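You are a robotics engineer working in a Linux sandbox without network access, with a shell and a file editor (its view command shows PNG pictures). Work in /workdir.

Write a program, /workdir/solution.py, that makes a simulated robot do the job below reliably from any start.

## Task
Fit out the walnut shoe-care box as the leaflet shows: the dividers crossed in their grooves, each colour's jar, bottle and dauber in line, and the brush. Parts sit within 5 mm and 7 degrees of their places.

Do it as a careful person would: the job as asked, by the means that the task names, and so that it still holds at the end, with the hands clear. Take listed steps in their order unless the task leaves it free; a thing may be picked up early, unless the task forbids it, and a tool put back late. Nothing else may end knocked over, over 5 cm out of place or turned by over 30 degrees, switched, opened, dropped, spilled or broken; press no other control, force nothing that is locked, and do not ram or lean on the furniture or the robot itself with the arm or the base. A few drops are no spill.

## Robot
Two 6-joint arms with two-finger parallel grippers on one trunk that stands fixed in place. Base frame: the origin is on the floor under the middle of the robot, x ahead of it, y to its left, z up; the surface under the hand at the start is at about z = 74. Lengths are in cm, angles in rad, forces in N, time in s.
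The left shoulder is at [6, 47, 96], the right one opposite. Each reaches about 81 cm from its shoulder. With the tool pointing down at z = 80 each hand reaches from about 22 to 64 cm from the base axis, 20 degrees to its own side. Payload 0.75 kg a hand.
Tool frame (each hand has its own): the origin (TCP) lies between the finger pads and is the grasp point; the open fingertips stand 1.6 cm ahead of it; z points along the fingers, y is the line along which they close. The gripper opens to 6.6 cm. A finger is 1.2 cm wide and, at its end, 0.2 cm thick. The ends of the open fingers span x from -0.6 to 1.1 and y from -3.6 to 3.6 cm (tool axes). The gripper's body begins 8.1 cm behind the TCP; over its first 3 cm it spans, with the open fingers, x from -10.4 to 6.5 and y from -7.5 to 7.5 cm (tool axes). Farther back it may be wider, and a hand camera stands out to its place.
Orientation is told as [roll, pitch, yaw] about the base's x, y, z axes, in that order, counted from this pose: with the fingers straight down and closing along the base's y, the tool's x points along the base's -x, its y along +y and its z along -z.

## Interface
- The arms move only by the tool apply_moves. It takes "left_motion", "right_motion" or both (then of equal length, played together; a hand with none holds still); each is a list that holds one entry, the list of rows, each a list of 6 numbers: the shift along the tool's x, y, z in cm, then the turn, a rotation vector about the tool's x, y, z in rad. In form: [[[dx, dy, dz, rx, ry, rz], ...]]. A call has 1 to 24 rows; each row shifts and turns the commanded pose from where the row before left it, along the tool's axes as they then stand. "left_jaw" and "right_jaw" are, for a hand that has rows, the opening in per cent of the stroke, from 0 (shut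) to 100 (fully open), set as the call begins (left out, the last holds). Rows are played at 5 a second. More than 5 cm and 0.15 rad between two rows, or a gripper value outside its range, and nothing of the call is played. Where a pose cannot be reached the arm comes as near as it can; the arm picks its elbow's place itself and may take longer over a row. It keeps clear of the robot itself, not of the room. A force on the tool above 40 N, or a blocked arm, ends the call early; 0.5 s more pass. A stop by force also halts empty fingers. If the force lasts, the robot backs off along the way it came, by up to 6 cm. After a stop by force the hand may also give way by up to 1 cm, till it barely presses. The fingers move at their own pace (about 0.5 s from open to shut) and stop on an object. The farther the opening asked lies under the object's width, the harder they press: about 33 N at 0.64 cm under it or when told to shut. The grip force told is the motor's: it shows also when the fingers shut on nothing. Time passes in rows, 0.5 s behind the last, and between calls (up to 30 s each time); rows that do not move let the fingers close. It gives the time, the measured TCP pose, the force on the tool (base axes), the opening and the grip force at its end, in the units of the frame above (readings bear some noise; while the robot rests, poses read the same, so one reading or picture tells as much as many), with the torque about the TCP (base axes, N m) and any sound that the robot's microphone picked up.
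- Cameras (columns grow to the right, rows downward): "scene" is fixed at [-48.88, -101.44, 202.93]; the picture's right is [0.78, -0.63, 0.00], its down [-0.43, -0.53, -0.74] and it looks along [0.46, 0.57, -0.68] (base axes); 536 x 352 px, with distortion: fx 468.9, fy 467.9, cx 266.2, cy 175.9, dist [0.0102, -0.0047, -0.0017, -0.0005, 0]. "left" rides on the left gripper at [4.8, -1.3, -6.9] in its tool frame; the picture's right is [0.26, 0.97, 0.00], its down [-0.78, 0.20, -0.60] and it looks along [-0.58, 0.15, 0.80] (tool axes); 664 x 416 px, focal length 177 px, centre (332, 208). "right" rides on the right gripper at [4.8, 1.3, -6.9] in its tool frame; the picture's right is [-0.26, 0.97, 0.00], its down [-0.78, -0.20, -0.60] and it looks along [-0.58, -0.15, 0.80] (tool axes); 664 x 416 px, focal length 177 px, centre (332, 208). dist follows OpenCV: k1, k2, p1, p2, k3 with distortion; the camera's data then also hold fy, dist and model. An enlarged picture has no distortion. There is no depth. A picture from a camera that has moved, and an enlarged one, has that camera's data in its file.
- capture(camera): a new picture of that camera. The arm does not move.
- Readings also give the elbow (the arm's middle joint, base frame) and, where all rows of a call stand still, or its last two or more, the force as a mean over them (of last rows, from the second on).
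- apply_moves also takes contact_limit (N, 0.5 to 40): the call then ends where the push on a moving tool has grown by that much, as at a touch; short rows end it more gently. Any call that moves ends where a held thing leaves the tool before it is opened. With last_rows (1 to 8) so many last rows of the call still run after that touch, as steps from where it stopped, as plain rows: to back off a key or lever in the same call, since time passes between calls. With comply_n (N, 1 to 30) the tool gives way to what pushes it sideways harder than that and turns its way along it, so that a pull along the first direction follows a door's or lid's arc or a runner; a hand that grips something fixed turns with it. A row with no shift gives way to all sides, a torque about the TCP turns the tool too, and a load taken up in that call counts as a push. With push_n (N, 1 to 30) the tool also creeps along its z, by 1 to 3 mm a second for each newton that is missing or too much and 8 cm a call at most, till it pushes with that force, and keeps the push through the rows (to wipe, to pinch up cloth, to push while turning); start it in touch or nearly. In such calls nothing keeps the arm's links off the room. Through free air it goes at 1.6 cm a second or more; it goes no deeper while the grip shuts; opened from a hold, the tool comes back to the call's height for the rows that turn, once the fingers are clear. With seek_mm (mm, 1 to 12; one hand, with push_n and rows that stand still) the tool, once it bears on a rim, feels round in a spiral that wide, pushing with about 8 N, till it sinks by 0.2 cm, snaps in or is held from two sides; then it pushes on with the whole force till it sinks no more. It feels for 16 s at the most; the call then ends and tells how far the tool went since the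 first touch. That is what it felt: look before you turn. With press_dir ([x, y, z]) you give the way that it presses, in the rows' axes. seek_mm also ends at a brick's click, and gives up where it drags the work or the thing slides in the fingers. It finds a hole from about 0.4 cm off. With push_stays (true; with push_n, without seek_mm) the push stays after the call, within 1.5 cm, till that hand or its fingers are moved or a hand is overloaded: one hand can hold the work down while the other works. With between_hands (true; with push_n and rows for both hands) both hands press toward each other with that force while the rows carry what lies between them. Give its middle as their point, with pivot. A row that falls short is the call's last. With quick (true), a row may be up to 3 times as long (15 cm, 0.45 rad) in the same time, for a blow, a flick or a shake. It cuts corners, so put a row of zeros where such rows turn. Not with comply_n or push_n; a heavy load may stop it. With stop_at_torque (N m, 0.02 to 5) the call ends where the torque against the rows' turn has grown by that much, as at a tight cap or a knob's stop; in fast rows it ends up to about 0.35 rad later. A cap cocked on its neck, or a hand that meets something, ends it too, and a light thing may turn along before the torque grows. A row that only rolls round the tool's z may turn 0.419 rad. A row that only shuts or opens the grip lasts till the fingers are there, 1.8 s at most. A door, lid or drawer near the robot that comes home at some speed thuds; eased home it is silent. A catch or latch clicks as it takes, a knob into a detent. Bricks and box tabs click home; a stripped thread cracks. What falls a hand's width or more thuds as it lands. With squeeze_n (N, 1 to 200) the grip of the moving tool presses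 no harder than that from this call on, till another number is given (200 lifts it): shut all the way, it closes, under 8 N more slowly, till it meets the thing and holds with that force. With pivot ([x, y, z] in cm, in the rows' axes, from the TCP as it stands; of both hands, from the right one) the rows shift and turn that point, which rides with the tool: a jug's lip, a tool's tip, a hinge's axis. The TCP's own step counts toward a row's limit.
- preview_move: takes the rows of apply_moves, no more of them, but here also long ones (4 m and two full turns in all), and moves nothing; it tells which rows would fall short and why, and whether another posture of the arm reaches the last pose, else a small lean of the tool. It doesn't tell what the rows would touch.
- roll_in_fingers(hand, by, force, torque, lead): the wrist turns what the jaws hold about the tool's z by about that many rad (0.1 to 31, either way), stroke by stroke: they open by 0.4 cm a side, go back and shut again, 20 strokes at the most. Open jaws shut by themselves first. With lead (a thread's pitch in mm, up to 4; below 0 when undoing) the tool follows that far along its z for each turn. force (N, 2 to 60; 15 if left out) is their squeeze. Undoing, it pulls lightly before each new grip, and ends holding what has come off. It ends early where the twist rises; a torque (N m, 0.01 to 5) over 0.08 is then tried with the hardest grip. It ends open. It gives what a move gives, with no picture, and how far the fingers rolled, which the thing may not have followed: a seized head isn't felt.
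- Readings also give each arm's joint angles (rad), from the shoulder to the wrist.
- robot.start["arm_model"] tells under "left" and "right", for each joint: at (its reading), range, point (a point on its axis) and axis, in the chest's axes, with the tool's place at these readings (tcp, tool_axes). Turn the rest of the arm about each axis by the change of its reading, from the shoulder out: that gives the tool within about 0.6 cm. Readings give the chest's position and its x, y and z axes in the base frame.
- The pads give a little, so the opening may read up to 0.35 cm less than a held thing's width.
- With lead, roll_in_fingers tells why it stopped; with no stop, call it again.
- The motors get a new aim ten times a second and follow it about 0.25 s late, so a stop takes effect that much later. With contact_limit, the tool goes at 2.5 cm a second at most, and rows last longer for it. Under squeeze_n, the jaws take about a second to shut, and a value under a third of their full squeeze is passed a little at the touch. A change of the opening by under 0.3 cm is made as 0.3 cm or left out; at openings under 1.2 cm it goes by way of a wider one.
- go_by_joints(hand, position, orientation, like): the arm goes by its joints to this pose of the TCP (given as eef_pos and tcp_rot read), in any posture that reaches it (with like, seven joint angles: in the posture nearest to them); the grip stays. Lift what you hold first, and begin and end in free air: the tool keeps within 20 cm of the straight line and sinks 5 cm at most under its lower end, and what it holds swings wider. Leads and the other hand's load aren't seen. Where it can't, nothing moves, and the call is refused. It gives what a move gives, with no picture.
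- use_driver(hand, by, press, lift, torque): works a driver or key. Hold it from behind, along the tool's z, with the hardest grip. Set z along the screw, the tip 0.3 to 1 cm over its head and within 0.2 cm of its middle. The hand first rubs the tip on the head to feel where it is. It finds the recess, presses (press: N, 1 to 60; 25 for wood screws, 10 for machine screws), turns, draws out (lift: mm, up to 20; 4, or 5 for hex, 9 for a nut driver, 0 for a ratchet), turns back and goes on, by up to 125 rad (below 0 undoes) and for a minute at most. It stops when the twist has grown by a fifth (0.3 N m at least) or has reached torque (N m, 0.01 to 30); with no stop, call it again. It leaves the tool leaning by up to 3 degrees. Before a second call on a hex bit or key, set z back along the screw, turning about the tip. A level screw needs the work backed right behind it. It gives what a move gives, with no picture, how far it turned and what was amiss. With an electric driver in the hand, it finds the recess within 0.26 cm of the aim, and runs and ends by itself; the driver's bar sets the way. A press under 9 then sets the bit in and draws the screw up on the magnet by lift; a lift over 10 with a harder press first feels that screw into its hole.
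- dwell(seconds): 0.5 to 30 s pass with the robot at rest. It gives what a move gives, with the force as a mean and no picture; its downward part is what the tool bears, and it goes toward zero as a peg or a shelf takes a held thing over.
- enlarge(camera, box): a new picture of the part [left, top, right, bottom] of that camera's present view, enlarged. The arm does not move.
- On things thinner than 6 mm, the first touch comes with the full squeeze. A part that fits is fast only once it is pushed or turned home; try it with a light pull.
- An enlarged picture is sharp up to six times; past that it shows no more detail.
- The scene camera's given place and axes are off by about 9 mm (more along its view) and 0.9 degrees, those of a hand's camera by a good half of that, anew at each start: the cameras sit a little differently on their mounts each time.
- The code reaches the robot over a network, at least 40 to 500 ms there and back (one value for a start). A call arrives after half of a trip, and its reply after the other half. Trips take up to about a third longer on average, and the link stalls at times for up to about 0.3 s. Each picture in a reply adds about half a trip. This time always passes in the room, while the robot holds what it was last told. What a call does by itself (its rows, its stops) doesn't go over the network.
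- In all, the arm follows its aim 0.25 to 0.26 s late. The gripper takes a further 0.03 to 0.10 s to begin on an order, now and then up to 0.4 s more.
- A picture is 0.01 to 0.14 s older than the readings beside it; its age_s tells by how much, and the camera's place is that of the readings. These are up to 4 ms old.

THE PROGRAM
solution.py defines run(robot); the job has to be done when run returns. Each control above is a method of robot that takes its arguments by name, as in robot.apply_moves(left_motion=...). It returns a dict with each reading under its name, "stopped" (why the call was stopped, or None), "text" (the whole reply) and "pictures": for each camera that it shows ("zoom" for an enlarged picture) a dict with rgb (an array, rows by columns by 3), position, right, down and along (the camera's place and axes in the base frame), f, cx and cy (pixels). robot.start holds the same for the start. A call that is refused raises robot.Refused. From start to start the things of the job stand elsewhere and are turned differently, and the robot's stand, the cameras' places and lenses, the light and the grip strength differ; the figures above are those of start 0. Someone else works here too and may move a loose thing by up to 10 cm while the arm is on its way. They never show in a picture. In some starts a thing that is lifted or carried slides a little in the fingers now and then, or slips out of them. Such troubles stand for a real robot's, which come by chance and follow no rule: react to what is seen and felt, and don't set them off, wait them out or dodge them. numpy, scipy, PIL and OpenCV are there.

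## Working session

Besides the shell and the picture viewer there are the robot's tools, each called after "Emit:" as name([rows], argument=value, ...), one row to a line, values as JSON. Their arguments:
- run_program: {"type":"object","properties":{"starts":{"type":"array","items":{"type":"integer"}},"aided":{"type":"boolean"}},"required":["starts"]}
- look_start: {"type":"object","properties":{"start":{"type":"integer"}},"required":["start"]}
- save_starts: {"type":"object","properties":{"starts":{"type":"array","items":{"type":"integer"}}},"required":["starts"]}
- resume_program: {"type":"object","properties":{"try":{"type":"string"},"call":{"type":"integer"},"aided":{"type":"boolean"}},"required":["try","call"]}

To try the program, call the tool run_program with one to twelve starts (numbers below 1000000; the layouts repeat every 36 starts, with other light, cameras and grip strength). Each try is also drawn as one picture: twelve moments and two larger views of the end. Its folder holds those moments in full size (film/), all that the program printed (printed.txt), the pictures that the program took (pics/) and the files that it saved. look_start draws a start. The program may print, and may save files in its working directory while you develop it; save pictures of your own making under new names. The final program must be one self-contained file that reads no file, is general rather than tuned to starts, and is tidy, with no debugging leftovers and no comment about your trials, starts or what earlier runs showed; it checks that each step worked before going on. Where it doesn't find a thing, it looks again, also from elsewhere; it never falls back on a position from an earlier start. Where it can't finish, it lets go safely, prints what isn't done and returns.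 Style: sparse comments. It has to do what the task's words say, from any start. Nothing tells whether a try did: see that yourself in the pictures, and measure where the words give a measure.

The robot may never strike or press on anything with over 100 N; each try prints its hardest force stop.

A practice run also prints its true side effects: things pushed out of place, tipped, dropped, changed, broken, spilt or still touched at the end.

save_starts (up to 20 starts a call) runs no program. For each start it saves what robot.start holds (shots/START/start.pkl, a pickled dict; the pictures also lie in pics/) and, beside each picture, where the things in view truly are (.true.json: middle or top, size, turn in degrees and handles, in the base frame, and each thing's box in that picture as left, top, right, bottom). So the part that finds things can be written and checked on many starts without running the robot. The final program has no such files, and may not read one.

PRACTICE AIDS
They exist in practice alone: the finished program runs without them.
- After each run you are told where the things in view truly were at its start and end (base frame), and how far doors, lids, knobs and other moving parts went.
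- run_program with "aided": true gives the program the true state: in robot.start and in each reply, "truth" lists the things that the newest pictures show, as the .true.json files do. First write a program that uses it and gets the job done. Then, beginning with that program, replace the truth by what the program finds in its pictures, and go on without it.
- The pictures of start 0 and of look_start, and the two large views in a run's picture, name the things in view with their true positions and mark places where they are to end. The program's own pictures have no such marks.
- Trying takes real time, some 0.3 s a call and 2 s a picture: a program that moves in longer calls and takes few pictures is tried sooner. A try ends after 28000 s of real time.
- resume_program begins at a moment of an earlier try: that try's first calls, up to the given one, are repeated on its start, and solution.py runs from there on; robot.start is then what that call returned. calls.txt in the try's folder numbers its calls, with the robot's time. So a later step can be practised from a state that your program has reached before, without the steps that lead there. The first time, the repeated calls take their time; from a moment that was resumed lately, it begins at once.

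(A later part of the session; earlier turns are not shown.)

Emit:
run_program(starts=[0,3,4,5,7,8,11,12,13,14], aided=true)

```text
start 0: the program ran to its end; ended at 800 s after 437 calls; force stops 0; side effects: none; picture: runs/021_start0/film.png
truly, at the start (base frame, cm): walnut shoe-care box middle [43.0, -8.0, 76.2], turned -90.0 degrees; long divider middle [25.8, -10.9, 76.5], turned -94.0 degrees; short divider middle [28.1, -32.3, 76.5], turned -3.0 degrees; short divider middle [27.9, -36.5, 76.5], turned -3.0 degrees; short divider middle [27.6, -40.7, 76.5], turned -3.0 degrees; black polish jar middle [56.8, -21.6, 76.6], turned 23.0 degrees; black tint bottle middle [25.5, 10.1, 78.2], turned 83.0 degrees; black dauber middle [54.5, -39.0, 79.8], turned -81.0 degrees; brown polish jar middle [30.6, 20.2, 76.6], turned 4.0 degrees; brown tint bottle middle [53.9, 16.7, 78.2], turned 4.0 degrees; brown dauber middle [46.2, -40.2, 79.8], turned -81.0 degrees; red polish jar middle [58.2, 5.3, 76.6], turned 99.0 degrees; red tint bottle middle [27.1, 31.8, 78.2], turned -30.0 degrees; red dauber middle [42.1, -40.9, 79.8], turned -81.0 degrees; blue polish jar middle [42.8, 13.6, 76.6], turned 11.0 degrees; blue tint bottle middle [37.3, 22.5, 78.2], turned -10.0 degrees
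truly, at the end (base frame, cm): walnut shoe-care box middle [43.0, -8.1, 76.2], turned -90.0 degrees; long divider middle [41.8, -5.4, 76.7], turned -90.0 degrees; short divider middle [41.8, -11.2, 76.7], turned 0.0 degrees; short divider middle [41.8, -5.4, 76.7], turned -180.0 degrees; short divider middle [41.8, 0.4, 76.7], turned 0.0 degrees; black polish jar middle [39.0, 3.4, 77.6], turned 54.0 degrees; black tint bottle middle [44.6, 3.2, 79.2], turned 54.0 degrees; black dauber middle [49.2, 3.3, 80.2], turned -5.0 degrees; brown polish jar middle [39.2, -2.8, 77.6], turned -86.0 degrees; brown tint bottle middle [44.8, -2.4, 79.2], turned -26.0 degrees; brown dauber middle [49.1, -2.4, 80.2], turned -5.0 degrees; red polish jar middle [39.1, -8.2, 77.6], turned 85.0 degrees; red tint bottle middle [44.7, -8.4, 79.2], turned -179.0 degrees; red dauber middle [49.2, -8.3, 80.2], turned -20.0 degrees; blue polish jar middle [39.1, -14.3, 77.6], turned -109.0 degrees; blue tint bottle middle [44.7, -14.2, 79.2], turned -159.0 degrees

start 3: the program ran to its end; ended at 1640 s after 690 calls; force stops 0; side effects: none; picture: runs/021_start3/film.png
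truly, at the start (base frame, cm): walnut shoe-care box middle [51.3, -3.5, 76.2], turned -94.0 degrees; long divider middle [34.4, -1.5, 76.5], turned -74.0 degrees; short divider middle [35.2, -27.1, 76.5], turned -2.0 degrees; short divider middle [35.0, -31.3, 76.5], turned -2.0 degrees; short divider middle [34.8, -35.5, 76.5], turned -2.0 degrees; black polish jar middle [63.9, 27.3, 76.6], turned -67.0 degrees; black tint bottle middle [39.3, 30.8, 78.2], turned 70.0 degrees; black dauber middle [58.1, -32.1, 79.8], turned -87.0 degrees; brown polish jar middle [31.1, 39.5, 76.6], turned 3.0 degrees; brown tint bottle middle [56.0, 25.0, 78.2], turned -87.0 degrees; brown dauber middle [49.7, -32.5, 79.8], turned -87.0 degrees; red polish jar middle [55.8, 17.8, 76.6], turned -90.0 degrees; red tint bottle middle [32.3, 19.4, 78.2], turned -157.0 degrees; red dauber middle [45.5, -32.7, 79.8], turned -87.0 degrees; blue polish jar middle [45.1, 18.1, 76.6], turned -40.0 degrees; blue tint bottle middle [46.9, 26.1, 78.2], turned -84.0 degrees
truly, at the end (base frame, cm): walnut shoe-care box middle [51.3, -3.4, 76.2], turned -94.0 degrees; long divider middle [50.4, -0.6, 76.7], turned -94.0 degrees; short divider middle [50.0, -6.4, 76.7], turned -4.0 degrees; short divider middle [50.4, -0.6, 76.7], turned -4.0 degrees; short divider middle [50.8, 5.2, 76.7], turned 176.0 degrees; black polish jar middle [48.2, 8.1, 77.6], turned -97.0 degrees; black tint bottle middle [53.9, 7.9, 79.2], turned 127.0 degrees; black dauber middle [56.3, -0.7, 79.7], turned 80.0 degrees; brown polish jar middle [47.8, 2.4, 77.6], turned 89.0 degrees; brown tint bottle middle [53.5, 2.2, 79.2], turned -76.0 degrees; brown dauber middle [58.0, 1.8, 80.2], turned 45.0 degrees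; red polish jar middle [47.3, -3.2, 77.6], turned -154.0 degrees; red tint bottle middle [53.1, -3.7, 79.2], turned -26.0 degrees; red dauber middle [57.6, -4.1, 80.2], turned 179.0 degrees; blue polish jar middle [47.0, -9.1, 77.6], turned -149.0 degrees; blue tint bottle middle [52.7, -9.5, 79.2], turned 2.0 degrees

start 4: the program ran to its end; ended at 1048 s after 460 calls; force stops 0; side effects: none; picture: runs/021_start4/film.png
truly, at the start (base frame, cm): walnut shoe-care box middle [44.2, -5.4, 76.2], turned -90.0 degrees; long divider middle [26.7, -4.9, 76.5], turned -97.0 degrees; short divider middle [28.0, -23.7, 76.5], turned -3.0 degrees; short divider middle [27.8, -27.9, 76.5], turned -3.0 degrees; short divider middle [27.6, -32.0, 76.5], turned -3.0 degrees; black polish jar middle [56.7, 4.5, 76.6], turned 119.0 degrees; black tint bottle middle [47.4, 23.8, 78.2], turned 92.0 degrees; black dauber middle [53.3, -26.9, 79.8], turned -88.0 degrees; brown polish jar middle [25.6, 18.1, 76.6], turned -12.0 degrees; brown tint bottle middle [47.2, 14.7, 78.2], turned -76.0 degrees; brown dauber middle [44.9, -27.3, 79.8], turned -88.0 degrees; red polish jar middle [55.0, 15.4, 76.6], turned -33.0 degrees; red tint bottle middle [30.2, 30.4, 78.2], turned -2.0 degrees; red dauber middle [40.7, -27.4, 79.8], turned -88.0 degrees; blue polish jar middle [36.6, 16.2, 76.6], turned -62.0 degrees; blue tint bottle middle [56.2, 24.4, 78.2], turned -21.0 degrees
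truly, at the end (base frame, cm): walnut shoe-care box middle [44.2, -5.4, 76.2], turned -90.0 degrees; long divider middle [43.1, -2.7, 76.7], turned -90.0 degrees; short divider middle [43.1, -8.4, 76.7], turned 0.0 degrees; short divider middle [43.1, -2.7, 76.7], turned -180.0 degrees; short divider middle [43.1, 3.1, 76.7], turned -180.0 degrees; black polish jar middle [40.3, 5.8, 77.6], turned 60.0 degrees; black tint bottle middle [46.2, 6.0, 79.2], turned 74.0 degrees; black dauber middle [50.4, 6.1, 80.2], turned -146.0 degrees; brown polish jar middle [40.2, 0.2, 77.6], turned 63.0 degrees; brown tint bottle middle [46.2, 0.2, 79.2], turned -61.0 degrees; brown dauber middle [50.4, 0.2, 80.2], turned 49.0 degrees; red polish jar middle [40.2, -5.6, 77.6], turned -123.0 degrees; red tint bottle middle [46.1, -5.4, 79.2], turned 89.0 degrees; red dauber middle [50.4, -5.5, 80.2], turned -103.0 degrees; blue polish jar middle [40.4, -11.6, 77.6], turned 41.0 degrees; blue tint bottle middle [46.3, -11.5, 79.2], turned 25.0 degrees

start 5: the program ran to its end; ended at 1074 s after 487 calls; force stops 0; side effects: none; picture: runs/021_start5/film.png
truly, at the start (base frame, cm): walnut shoe-care box middle [48.3, -8.7, 76.2], turned 96.0 degrees; long divider middle [26.7, -7.3, 76.5], turned -89.0 degrees; short divider middle [29.5, -30.1, 76.5], turned -13.0 degrees; short divider middle [28.5, -34.2, 76.5], turned -13.0 degrees; short divider middle [27.6, -38.3, 76.5], turned -13.0 degrees; black polish jar middle [38.7, 15.4, 76.6], turned -133.0 degrees; black tint bottle middle [39.6, 23.9, 78.2], turned 46.0 degrees; black dauber middle [55.6, -40.0, 79.8], turned -92.0 degrees; brown polish jar middle [34.5, 5.8, 76.6], turned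 -83.0 degrees; brown tint bottle middle [47.5, 25.9, 78.2], turned -108.0 degrees; brown dauber middle [47.2, -39.8, 79.8], turned -92.0 degrees; red polish jar middle [58.6, 11.7, 76.6], turned -100.0 degrees; red tint bottle middle [56.7, 29.4, 78.2], turned 78.0 degrees; red dauber middle [43.0, -39.7, 79.8], turned -92.0 degrees; blue polish jar middle [58.4, 22.0, 76.6], turned 171.0 degrees; blue tint bottle middle [26.5, 25.6, 78.2], turned 40.0 degrees
truly, at the end (base frame, cm): walnut shoe-care box middle [48.3, -8.7, 76.2], turned 96.0 degrees; long divider middle [49.6, -11.3, 76.7], turned -84.0 degrees; short divider middle [50.2, -17.1, 76.7], turned 5.0 degrees; short divider middle [49.6, -11.3, 76.7], turned -174.0 degrees; short divider middle [49.0, -5.6, 76.7], turned -174.0 degrees; black polish jar middle [53.5, -19.7, 77.6], turned 112.0 degrees; black tint bottle middle [47.5, -20.2, 79.2], turned -10.0 degrees; black dauber middle [43.2, -20.7, 80.2], turned -71.0 degrees; brown polish jar middle [53.0, -13.7, 77.6], turned -93.0 degrees; brown tint bottle middle [47.1, -14.8, 79.2], turned 122.0 degrees; brown dauber middle [42.7, -14.9, 80.2], turned -56.0 degrees; red polish jar middle [52.1, -8.2, 77.6], turned -170.0 degrees; red tint bottle middle [46.4, -8.7, 79.2], turned -36.0 degrees; red dauber middle [42.0, -9.1, 80.2], turned -49.0 degrees; blue polish jar middle [51.7, -2.6, 77.6], turned 115.0 degrees; blue tint bottle middle [45.8, -3.0, 79.2], turned -60.0 degrees

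start 7: the program ran to its end; ended at 1346 s after 633 calls; force stops 0; side effects: none; picture: runs/021_start7/film.png
truly, at the start (base frame, cm): walnut shoe-care box middle [49.5, -2.4, 76.2], turned -87.0 degrees; long divider middle [33.4, -6.3, 76.5], turned -102.0 degrees; short divider middle [38.9, -23.7, 76.5], turned -21.0 degrees; short divider middle [37.4, -27.7, 76.5], turned -21.0 degrees; short divider middle [35.9, -31.6, 76.5], turned -21.0 degrees; black polish jar middle [52.4, 20.3, 76.6], turned -84.0 degrees; black tint bottle middle [41.1, 30.1, 78.2], turned 111.0 degrees; black dauber middle [61.1, -35.0, 79.8], turned -88.0 degrees; brown polish jar middle [30.8, 13.5, 76.6], turned -79.0 degrees; brown tint bottle middle [51.5, 30.2, 78.2], turned 159.0 degrees; brown dauber middle [52.7, -35.3, 79.8], turned -88.0 degrees; red polish jar middle [62.9, -5.3, 76.6], turned 168.0 degrees; red tint bottle middle [62.6, 20.5, 78.2], turned 61.0 degrees; red dauber middle [48.5, -35.5, 79.8], turned -88.0 degrees; blue polish jar middle [44.8, 18.3, 76.6], turned -48.0 degrees; blue tint bottle middle [32.1, 25.1, 78.2], turned 96.0 degrees
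truly, at the end (base frame, cm): walnut shoe-care box middle [49.4, -2.4, 76.2], turned -87.0 degrees; long divider middle [48.2, 0.3, 76.7], turned -87.0 degrees; short divider middle [48.5, -5.5, 76.7], turned 3.0 degrees; short divider middle [48.2, 0.3, 76.7], turned 3.0 degrees; short divider middle [47.9, 6.1, 76.7], turned 3.0 degrees; black polish jar middle [45.0, 8.7, 77.6], turned -96.0 degrees; black tint bottle middle [50.8, 9.1, 79.2], turned 55.0 degrees; black dauber middle [64.1, 0.7, 74.9], turned 76.0 degrees; brown polish jar middle [45.3, 2.9, 77.6], turned -122.0 degrees; brown tint bottle middle [51.0, 3.4, 79.2], turned 102.0 degrees; brown dauber middle [55.3, 3.6, 80.2], turned 65.0 degrees; red polish jar middle [45.4, -2.6, 77.6], turned -114.0 degrees; red tint bottle middle [51.3, -2.5, 79.2], turned 19.0 degrees; red dauber middle [55.6, -2.2, 80.2], turned 50.0 degrees; blue polish jar middle [45.8, -8.7, 77.6], turned -180.0 degrees; blue tint bottle middle [51.6, -8.3, 79.2], turned -48.0 degrees

start 8: the program ran to its end; ended at 958 s after 506 calls; force stops 0; side effects: none; picture: runs/021_start8/film.png
truly, at the start (base frame, cm): walnut shoe-care box middle [48.4, 1.7, 76.2], turned -109.0 degrees; long divider middle [30.1, -2.1, 76.5], turned -73.0 degrees; short divider middle [32.9, -19.2, 76.5], turned 3.0 degrees; short divider middle [33.1, -23.4, 76.5], turned 3.0 degrees; short divider middle [33.3, -27.6, 76.5], turned 3.0 degrees; black polish jar middle [45.5, 26.1, 76.6], turned 83.0 degrees; black tint bottle middle [37.6, 32.4, 78.2], turned 92.0 degrees; black dauber middle [58.3, -26.5, 79.8], turned -80.0 degrees; brown polish jar middle [25.2, 18.3, 76.6], turned -113.0 degrees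; brown tint bottle middle [67.9, 29.0, 78.2], turned -145.0 degrees; brown dauber middle [50.0, -28.0, 79.8], turned -80.0 degrees; red polish jar middle [56.9, 23.1, 76.6], turned -7.0 degrees; red tint bottle middle [37.7, 24.5, 78.2], turned -75.0 degrees; red dauber middle [45.8, -28.7, 79.8], turned -80.0 degrees; blue polish jar middle [26.2, 38.8, 76.6], turned 63.0 degrees; blue tint bottle middle [46.1, 35.5, 78.2], turned -168.0 degrees
truly, at the end (base frame, cm): walnut shoe-care box middle [48.5, 1.6, 76.2], turned -108.0 degrees; long divider middle [48.3, 4.6, 76.7], turned -109.0 degrees; short divider middle [46.5, -0.9, 76.7], turned 162.0 degrees; short divider middle [48.3, 4.6, 76.7], turned 162.0 degrees; short divider middle [50.1, 10.1, 76.7], turned 162.0 degrees; black polish jar middle [48.4, 13.7, 77.6], turned 64.0 degrees; black tint bottle middle [53.8, 12.0, 79.2], turned 59.0 degrees; black dauber middle [58.0, 10.5, 80.2], turned -10.0 degrees; brown polish jar middle [46.7, 8.1, 77.6], turned -162.0 degrees; brown tint bottle middle [52.2, 6.5, 79.2], turned -152.0 degrees; brown dauber middle [56.3, 5.1, 80.2], turned 34.0 degrees; red polish jar middle [44.8, 2.6, 77.6], turned -26.0 degrees; red tint bottle middle [50.3, 0.9, 79.2], turned 162.0 degrees; red dauber middle [54.3, -0.5, 80.2], turned -174.0 degrees; blue polish jar middle [43.0, -2.8, 77.6], turned -106.0 degrees; blue tint bottle middle [48.5, -4.6, 79.2], turned 54.0 degrees

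start 11: the program ran to its end; ended at 1417 s after 595 calls; force stops 0; side effects: none; picture: runs/021_start11/film.png
truly, at the start (base frame, cm): walnut shoe-care box middle [47.1, 5.4, 76.2], turned -92.0 degrees; long divider middle [31.2, 3.3, 76.5], turned -98.0 degrees; short divider middle [35.6, -16.8, 76.5], turned 2.0 degrees; short divider middle [35.7, -21.0, 76.5], turned 2.0 degrees; short divider middle [35.8, -25.2, 76.5], turned 2.0 degrees; black polish jar middle [59.4, 32.0, 76.6], turned -62.0 degrees; black tint bottle middle [35.1, 35.9, 78.2], turned 72.0 degrees; black dauber middle [59.6, -23.4, 79.8], turned -94.0 degrees; brown polish jar middle [32.5, 47.0, 76.6], turned -132.0 degrees; brown tint bottle middle [59.6, 42.6, 78.2], turned 159.0 degrees; brown dauber middle [51.2, -22.8, 79.8], turned -94.0 degrees; red polish jar middle [62.6, 1.1, 76.6], turned -69.0 degrees; red tint bottle middle [31.5, 27.0, 78.2], turned -136.0 degrees; red dauber middle [47.0, -22.5, 79.8], turned -94.0 degrees; blue polish jar middle [49.9, 27.8, 76.6], turned -75.0 degrees; blue tint bottle middle [48.4, 38.2, 78.2], turned 134.0 degrees
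truly, at the end (base frame, cm): walnut shoe-care box middle [47.1, 5.4, 76.2], turned -92.0 degrees; long divider middle [46.1, 8.1, 76.7], turned -92.0 degrees; short divider middle [45.8, 2.4, 76.7], turned 178.0 degrees; short divider middle [46.3, 14.0, 76.7], turned 178.0 degrees; short divider middle [46.1, 8.1, 76.7], turned 177.0 degrees; black polish jar middle [43.6, 16.9, 77.6], turned -78.0 degrees; black tint bottle middle [49.4, 16.9, 79.2], turned 54.0 degrees; black dauber middle [53.7, 16.5, 80.2], turned 8.0 degrees; brown polish jar middle [43.4, 11.1, 77.6], turned -179.0 degrees; brown tint bottle middle [49.2, 11.0, 79.2], turned 126.0 degrees; brown dauber middle [53.6, 10.8, 80.2], turned 5.0 degrees; red polish jar middle [43.2, 5.5, 77.6], turned -147.0 degrees; red tint bottle middle [48.8, 5.1, 79.2], turned -70.0 degrees; red dauber middle [53.2, 4.9, 80.2], turned 24.0 degrees; blue polish jar middle [43.1, -0.6, 77.6], turned -137.0 degrees; blue tint bottle middle [48.8, -0.5, 79.2], turned 42.0 degrees

start 12: the program ran to its end; ended at 812 s after 402 calls; force stops 0; side effects: none; picture: runs/021_start12/film.png
truly, at the start (base frame, cm): walnut shoe-care box middle [42.9, -3.7, 76.2], turned -86.0 degrees; long divider middle [27.1, -4.4, 76.5], turned -105.0 degrees; short divider middle [35.8, -26.6, 76.5], turned -35.0 degrees; short divider middle [33.4, -30.0, 76.5], turned -35.0 degrees; short divider middle [30.9, -33.5, 76.5], turned -35.0 degrees; black polish jar middle [44.0, 22.6, 76.6], turned -99.0 degrees; black tint bottle middle [34.0, 29.9, 78.2], turned 93.0 degrees; black dauber middle [59.0, -31.4, 79.8], turned -81.0 degrees; brown polish jar middle [26.1, 13.6, 76.6], turned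 104.0 degrees; brown tint bottle middle [58.9, 30.1, 78.2], turned 69.0 degrees; brown dauber middle [50.7, -32.8, 79.8], turned -81.0 degrees; red polish jar middle [57.6, 11.8, 76.6], turned 143.0 degrees; red tint bottle middle [25.7, 29.0, 78.2], turned -122.0 degrees; red dauber middle [46.5, -33.4, 79.8], turned -81.0 degrees; blue polish jar middle [33.8, 19.4, 76.6], turned -76.0 degrees; blue tint bottle middle [51.3, 25.6, 78.2], turned -78.0 degrees
truly, at the end (base frame, cm): walnut shoe-care box middle [42.9, -3.8, 76.2], turned -86.0 degrees; long divider middle [41.6, -1.1, 76.7], turned -86.0 degrees; short divider middle [42.0, -6.9, 76.7], turned 4.0 degrees; short divider middle [41.6, -1.2, 76.7], turned 4.0 degrees; short divider middle [41.2, 4.7, 76.7], turned 4.0 degrees; black polish jar middle [38.3, 7.2, 77.6], turned 176.0 degrees; black tint bottle middle [43.9, 7.9, 79.2], turned 127.0 degrees; black dauber middle [48.3, 8.0, 80.2], turned -122.0 degrees; brown polish jar middle [38.6, 1.3, 77.6], turned 153.0 degrees; brown tint bottle middle [44.4, 1.9, 79.2], turned 28.0 degrees; brown dauber middle [48.6, 2.3, 80.2], turned 43.0 degrees; red polish jar middle [38.9, -4.1, 77.6], turned 118.0 degrees; red tint bottle middle [44.6, -3.9, 79.2], turned -28.0 degrees; red dauber middle [49.0, -3.5, 80.2], turned -1.0 degrees; blue polish jar middle [39.4, -10.0, 77.6], turned 34.0 degrees; blue tint bottle middle [45.2, -9.7, 79.2], turned -13.0 degrees

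start 13: the program ran to its end; ended at 280 s after 124 calls; force stops 0; side effects: none; picture: runs/021_start13/film.png
truly, at the start (base frame, cm): walnut shoe-care box middle [46.2, 9.8, 76.2], turned -91.0 degrees; long divider middle [31.0, 10.3, 76.5], turned -86.0 degrees; short divider middle [36.8, -16.6, 76.5], turned -10.0 degrees; short divider middle [36.1, -20.7, 76.5], turned -10.0 degrees; short divider middle [35.3, -24.9, 76.5], turned -10.0 degrees; black polish jar middle [64.8, 17.7, 76.6], turned -153.0 degrees; black tint bottle middle [40.9, 39.5, 78.2], turned 76.0 degrees; black dauber middle [59.2, -25.1, 79.8], turned -94.0 degrees; brown polish jar middle [30.5, 27.5, 76.6], turned -85.0 degrees; brown tint bottle middle [61.5, 47.1, 78.2], turned 114.0 degrees; brown dauber middle [50.8, -24.4, 79.8], turned -94.0 degrees; red polish jar middle [61.7, 9.6, 76.6], turned -57.0 degrees; red tint bottle middle [30.8, 35.5, 78.2], turned 53.0 degrees; red dauber middle [46.6, -24.1, 79.8], turned -94.0 degrees; blue polish jar middle [63.6, 25.5, 76.6], turned 66.0 degrees; blue tint bottle middle [49.5, 33.5, 78.2], turned -115.0 degrees
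truly, at the end (base frame, cm): walnut shoe-care box middle [46.3, 9.8, 76.2], turned -91.0 degrees; long divider middle [45.3, 12.5, 76.7], turned -91.0 degrees; short divider middle [36.8, -16.7, 76.5], turned -11.0 degrees; short divider middle [36.0, -20.9, 76.5], turned -11.0 degrees; short divider middle [45.4, 18.4, 76.7], turned 179.0 degrees; black polish jar middle [64.8, 17.7, 76.6], turned -153.0 degrees; black tint bottle middle [40.9, 39.5, 78.2], turned 76.0 degrees; black dauber middle [59.2, -25.1, 79.8], turned -94.0 degrees; brown polish jar middle [30.5, 27.5, 76.6], turned -85.0 degrees; brown tint bottle middle [61.5, 47.1, 78.2], turned 114.0 degrees; brown dauber middle [50.8, -24.4, 79.8], turned -94.0 degrees; red polish jar middle [61.7, 9.6, 76.6], turned -57.0 degrees; red tint bottle middle [30.8, 35.5, 78.2], turned 53.0 degrees; red dauber middle [46.6, -24.1, 79.8], turned -94.0 degrees; blue polish jar middle [63.6, 25.5, 76.6], turned 66.0 degrees; blue tint bottle middle [49.5, 33.5, 78.2], turned -115.0 degrees

start 14: the program ran to its end; ended at 984 s after 459 calls; force stops 0; side effects: none; picture: runs/021_start14/film.png
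truly, at the start (base frame, cm): walnut shoe-care box middle [42.2, -8.4, 76.2], turned 91.0 degrees; long divider middle [28.7, -5.6, 76.5], turned -88.0 degrees; short divider middle [28.6, -29.7, 76.5], turned 5.0 degrees; short divider middle [29.0, -33.9, 76.5], turned 5.0 degrees; short divider middle [29.3, -38.1, 76.5], turned 5.0 degrees; black polish jar middle [47.3, 11.7, 76.6], turned -103.0 degrees; black tint bottle middle [45.8, 20.2, 78.2], turned -97.0 degrees; black dauber middle [59.5, -40.1, 79.8], turned -98.0 degrees; brown polish jar middle [27.0, 10.8, 76.6], turned -174.0 degrees; brown tint bottle middle [53.4, 20.5, 78.2], turned -31.0 degrees; brown dauber middle [51.2, -39.0, 79.8], turned -98.0 degrees; red polish jar middle [56.1, -17.5, 76.6], turned 23.0 degrees; red tint bottle middle [27.0, 22.7, 78.2], turned 155.0 degrees; red dauber middle [47.0, -38.4, 79.8], turned -98.0 degrees; blue polish jar middle [34.9, 15.1, 76.6], turned -52.0 degrees; blue tint bottle middle [54.7, 5.1, 78.2], turned 70.0 degrees
truly, at the end (base frame, cm): walnut shoe-care box middle [42.2, -8.4, 76.2], turned 92.0 degrees; long divider middle [43.4, -11.1, 76.7], turned -89.0 degrees; short divider middle [43.5, -16.9, 76.7], turned 2.0 degrees; short divider middle [43.4, -11.1, 76.7], turned 2.0 degrees; short divider middle [43.3, -5.3, 76.7], turned -179.0 degrees; black polish jar middle [46.4, -19.9, 77.6], turned 154.0 degrees; black tint bottle middle [40.6, -19.7, 79.2], turned -156.0 degrees; black dauber middle [36.2, -19.9, 80.2], turned -67.0 degrees; brown polish jar middle [46.2, -13.9, 77.6], turned 158.0 degrees; brown tint bottle middle [40.7, -14.3, 79.2], turned 15.0 degrees; brown dauber middle [36.1, -14.1, 80.2], turned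 -52.0 degrees; red polish jar middle [46.2, -8.1, 77.6], turned 39.0 degrees; red tint bottle middle [40.4, -8.3, 79.2], turned 21.0 degrees; red dauber middle [35.9, -8.5, 80.2], turned -66.0 degrees; blue polish jar middle [46.1, -2.3, 77.6], turned 9.0 degrees; blue tint bottle middle [40.5, -2.7, 79.2], turned 41.0 degrees
```

```bash
cd /workdir; python3 dev/judge.py '021_*'
```

```text
== 021_start0 | The box is fitted out.
    worst [(0.27, 'blue polish jar', 0), (0.41, 'brown polish jar', 0)] max tilt 0 13
== 021_start3 | Not in place: black dauber, brush
    172 MISHAP the black jar isn't where it was opening 6.6 [64.2 27.1 84. ]
    178 find black jar 13 1.51 0.49 [60.84 18.19 76.55  0.    0.    1.  ]
    262 MISHAP the box isn't where it was opening 2.04 [58.   7.2 89.7]
    272 MISHAP the box isn't where it was opening 2.0 [58.2  7.2 90.1]
    281 MISHAP the box isn't where it was opening 2.0 [57.7  1.7 90.2]
    290 MISHAP the box isn't where it was opening 2.0 [57.8  1.6 89.9]
    299 MISHAP the box isn't where it was opening 1.98 [57.8  1.7 90. ]
    308 MISHAP the box isn't where it was opening 1.98 [57.8  1.7 90.1]
    317 MISHAP the box isn't where it was opening 1.98 [57.8  1.6 89.9]
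    326 MISHAP the box isn't where it was opening 1.98 [57.9  1.6 90.1]
    335 MISHAP the box isn't where it was opening 1.96 [57.9  1.6 90. ]
    344 MISHAP the box isn't where it was opening 1.96 [57.8  1.7 89.9]
    353 MISHAP the box isn't where it was opening 1.92 [57.9  1.7 90.1]
    362 MISHAP the box isn't where it was opening 1.8 [57.9  1.7 90. ]
    371 MISHAP the box isn't where it was opening 1.76 [58.1  1.8 89.9]
    380 MISHAP the box isn't where it was opening 1.76 [58.2  1.9 89.7]
    389 MISHAP the box isn't where it was opening 1.72 [58.2  1.7 89.8]
    398 MISHAP the box isn't where it was opening 1.72 [58.3  1.7 89.8]
    408 MISHAP the box isn't where it was opening 1.72 [58.2  1.9 89.7]
    417 MISHAP the box isn't where it was opening 1.68 [58.4  1.7 89.7]
    426 MISHAP the box isn't where it was opening 1.68 [58.5  1.8 89.7]
    435 MISHAP the box isn't where it was opening 1.68 [58.6  1.8 89.7]
    444 MISHAP the box isn't where it was opening 1.66 [58.7  1.8 89.6]
    451 MISHAP the part has left the fingers opening 1.58 [58.8  1.8 89.8]
    458 find black dauber 13 1.18 0.39 [64.55 11.49 74.19 -1.    0.   -0.  ]
    worst [(8.54, 'black dauber', 76), (22.76, 'blue dauber', 0)] max tilt 76 14
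== 021_start4 | The box is fitted out.
    worst [(0.32, 'blue polish jar', 0), (0.34, 'blue tint bottle', 0)] max tilt 0 13
== 021_start5 | The box is fitted out.
    worst [(35.69, 'buffing brush', 0), (37.79, 'blue dauber', 0)] max tilt 0 15
== 021_start7 | Not in place: black dauber, brush
    57 STOP 55 stopped in row 7 (left hand): the held thing left the tool; the commanded pose is now the measured one
    58 MISHAP stopped in row 7 (left hand): the held thing left the tool; the commanded pose is now the measured one opening 0.0 [34.1 -3
    65 find long divider 28 1.36 0.51 [33.43 -5.96 76.56  0.    0.    1.  ]
    190 STOP 249 stopped in row 7 (left hand): the held thing left the tool; the commanded pose is now the measured one
    191 MISHAP stopped in row 7 (left hand): the held thing left the tool; the commanded pose is now the measured one opening 0.0 [32.1 24
    198 find blue bottle 13 2.04 0.74 [32.04 25.05 78.1   0.    0.    1.  ]
    259 MISHAP the box isn't where it was opening 2.02 [54.5  8.9 90.2]
    269 MISHAP the box isn't where it was opening 2.04 [54.9  8.9 90.1]
    278 MISHAP the box isn't where it was opening 2.02 [54.9  3.4 90.3]
    288 MISHAP the box isn't where it was opening 1.98 [54.9  3.2 90.2]
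    298 MISHAP the box isn't where it was opening 1.96 [54.8  3.3 90. ]
    307 MISHAP the box isn't where it was opening 1.95 [54.9  3.4 90. ]
    316 MISHAP the box isn't where it was opening 1.93 [55.1  3.3 90. ]
    326 MISHAP the box isn't where it was opening 1.93 [54.8  3.3 89.9]
    336 MISHAP the box isn't where it was opening 1.91 [55.   3.4 89.9]
    345 MISHAP the box isn't where it was opening 1.68 [55.1  3.4 89.9]
    376 MISHAP the black dauber doesn't go down opening 1.68 [55.8  3.7 88.9]
    379 MISHAP the box isn't where it was opening 1.68 [56.3 -1.9 90.1]
    407 MISHAP the part has left the fingers opening 1.65 [56.5 -2.2 88.4]
    414 find black dauber 13 1.03 0.32 [68.71 -5.04 74.51 -1.   -0.   -0.01]
    worst [(0.24, 'brown polish jar', 0), (13.64, 'black dauber', 87)] max tilt 87 13
== 021_start8 | The box is fitted out.
    235 STOP 341 stopped in row 7 (left hand): the held thing left the tool; the commanded pose is now the measured one
    236 MISHAP stopped in row 7 (left hand): the held thing left the tool; the commanded pose is now the measured one opening 0.0 [46.1 23
    243 find black bottle 13 2.01 0.72 [42.71 25.7  78.04  0.    0.    1.  ]
    worst [(5.3, 'blue dauber', 0), (10.47, 'buffing brush', 0)] max tilt 0 15
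== 021_start11 | The box is fitted out.
    63 find red dauber 13 0.6 0.12 [60.53  3.71 76.96 -0.79  0.04  0.61]
    66 find red dauber 13 1.12 0.36 [ 46.22 -23.17  79.25   0.     0.     1.  ]
    225 STOP 298 stopped in row 8 (left hand): the held thing left the tool; the commanded pose is now the measured one
    226 MISHAP stopped in row 8 (left hand): the held thing left the tool; the commanded pose is now the measured one opening 0.0 [30.8 26
    232 find red bottle 13 1.93 0.66 [30.24 27.43 78.    0.    0.    1.  ]
    310 MISHAP the box isn't where it was opening 2.02 [52.5 10.3 90.7]
    332 MISHAP the box isn't where it was opening 2.02 [52.4 10.3 90.6]
    341 MISHAP the box isn't where it was opening 2.02 [52.1  4.7 90.2]
    worst [(0.16, 'red polish jar', 0), (0.29, 'blue polish jar', 0)] max tilt 0 13
== 021_start12 | Not in place: brush
    worst [(0.28, 'brown polish jar', 0), (19.47, 'buffing brush', 0)] max tilt 0 15
== 021_start13 | ValueError: math domain error
    113 ValueError: math domain error
    worst [(39.78, 'brown dauber', 0), (46.7, 'black dauber', 0)] max tilt 0 14
== 021_start14 | The box is fitted out.
    worst [(0.29, 'black tint bottle', 0), (0.36, 'blue tint bottle', 0)] max tilt 0 14
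```

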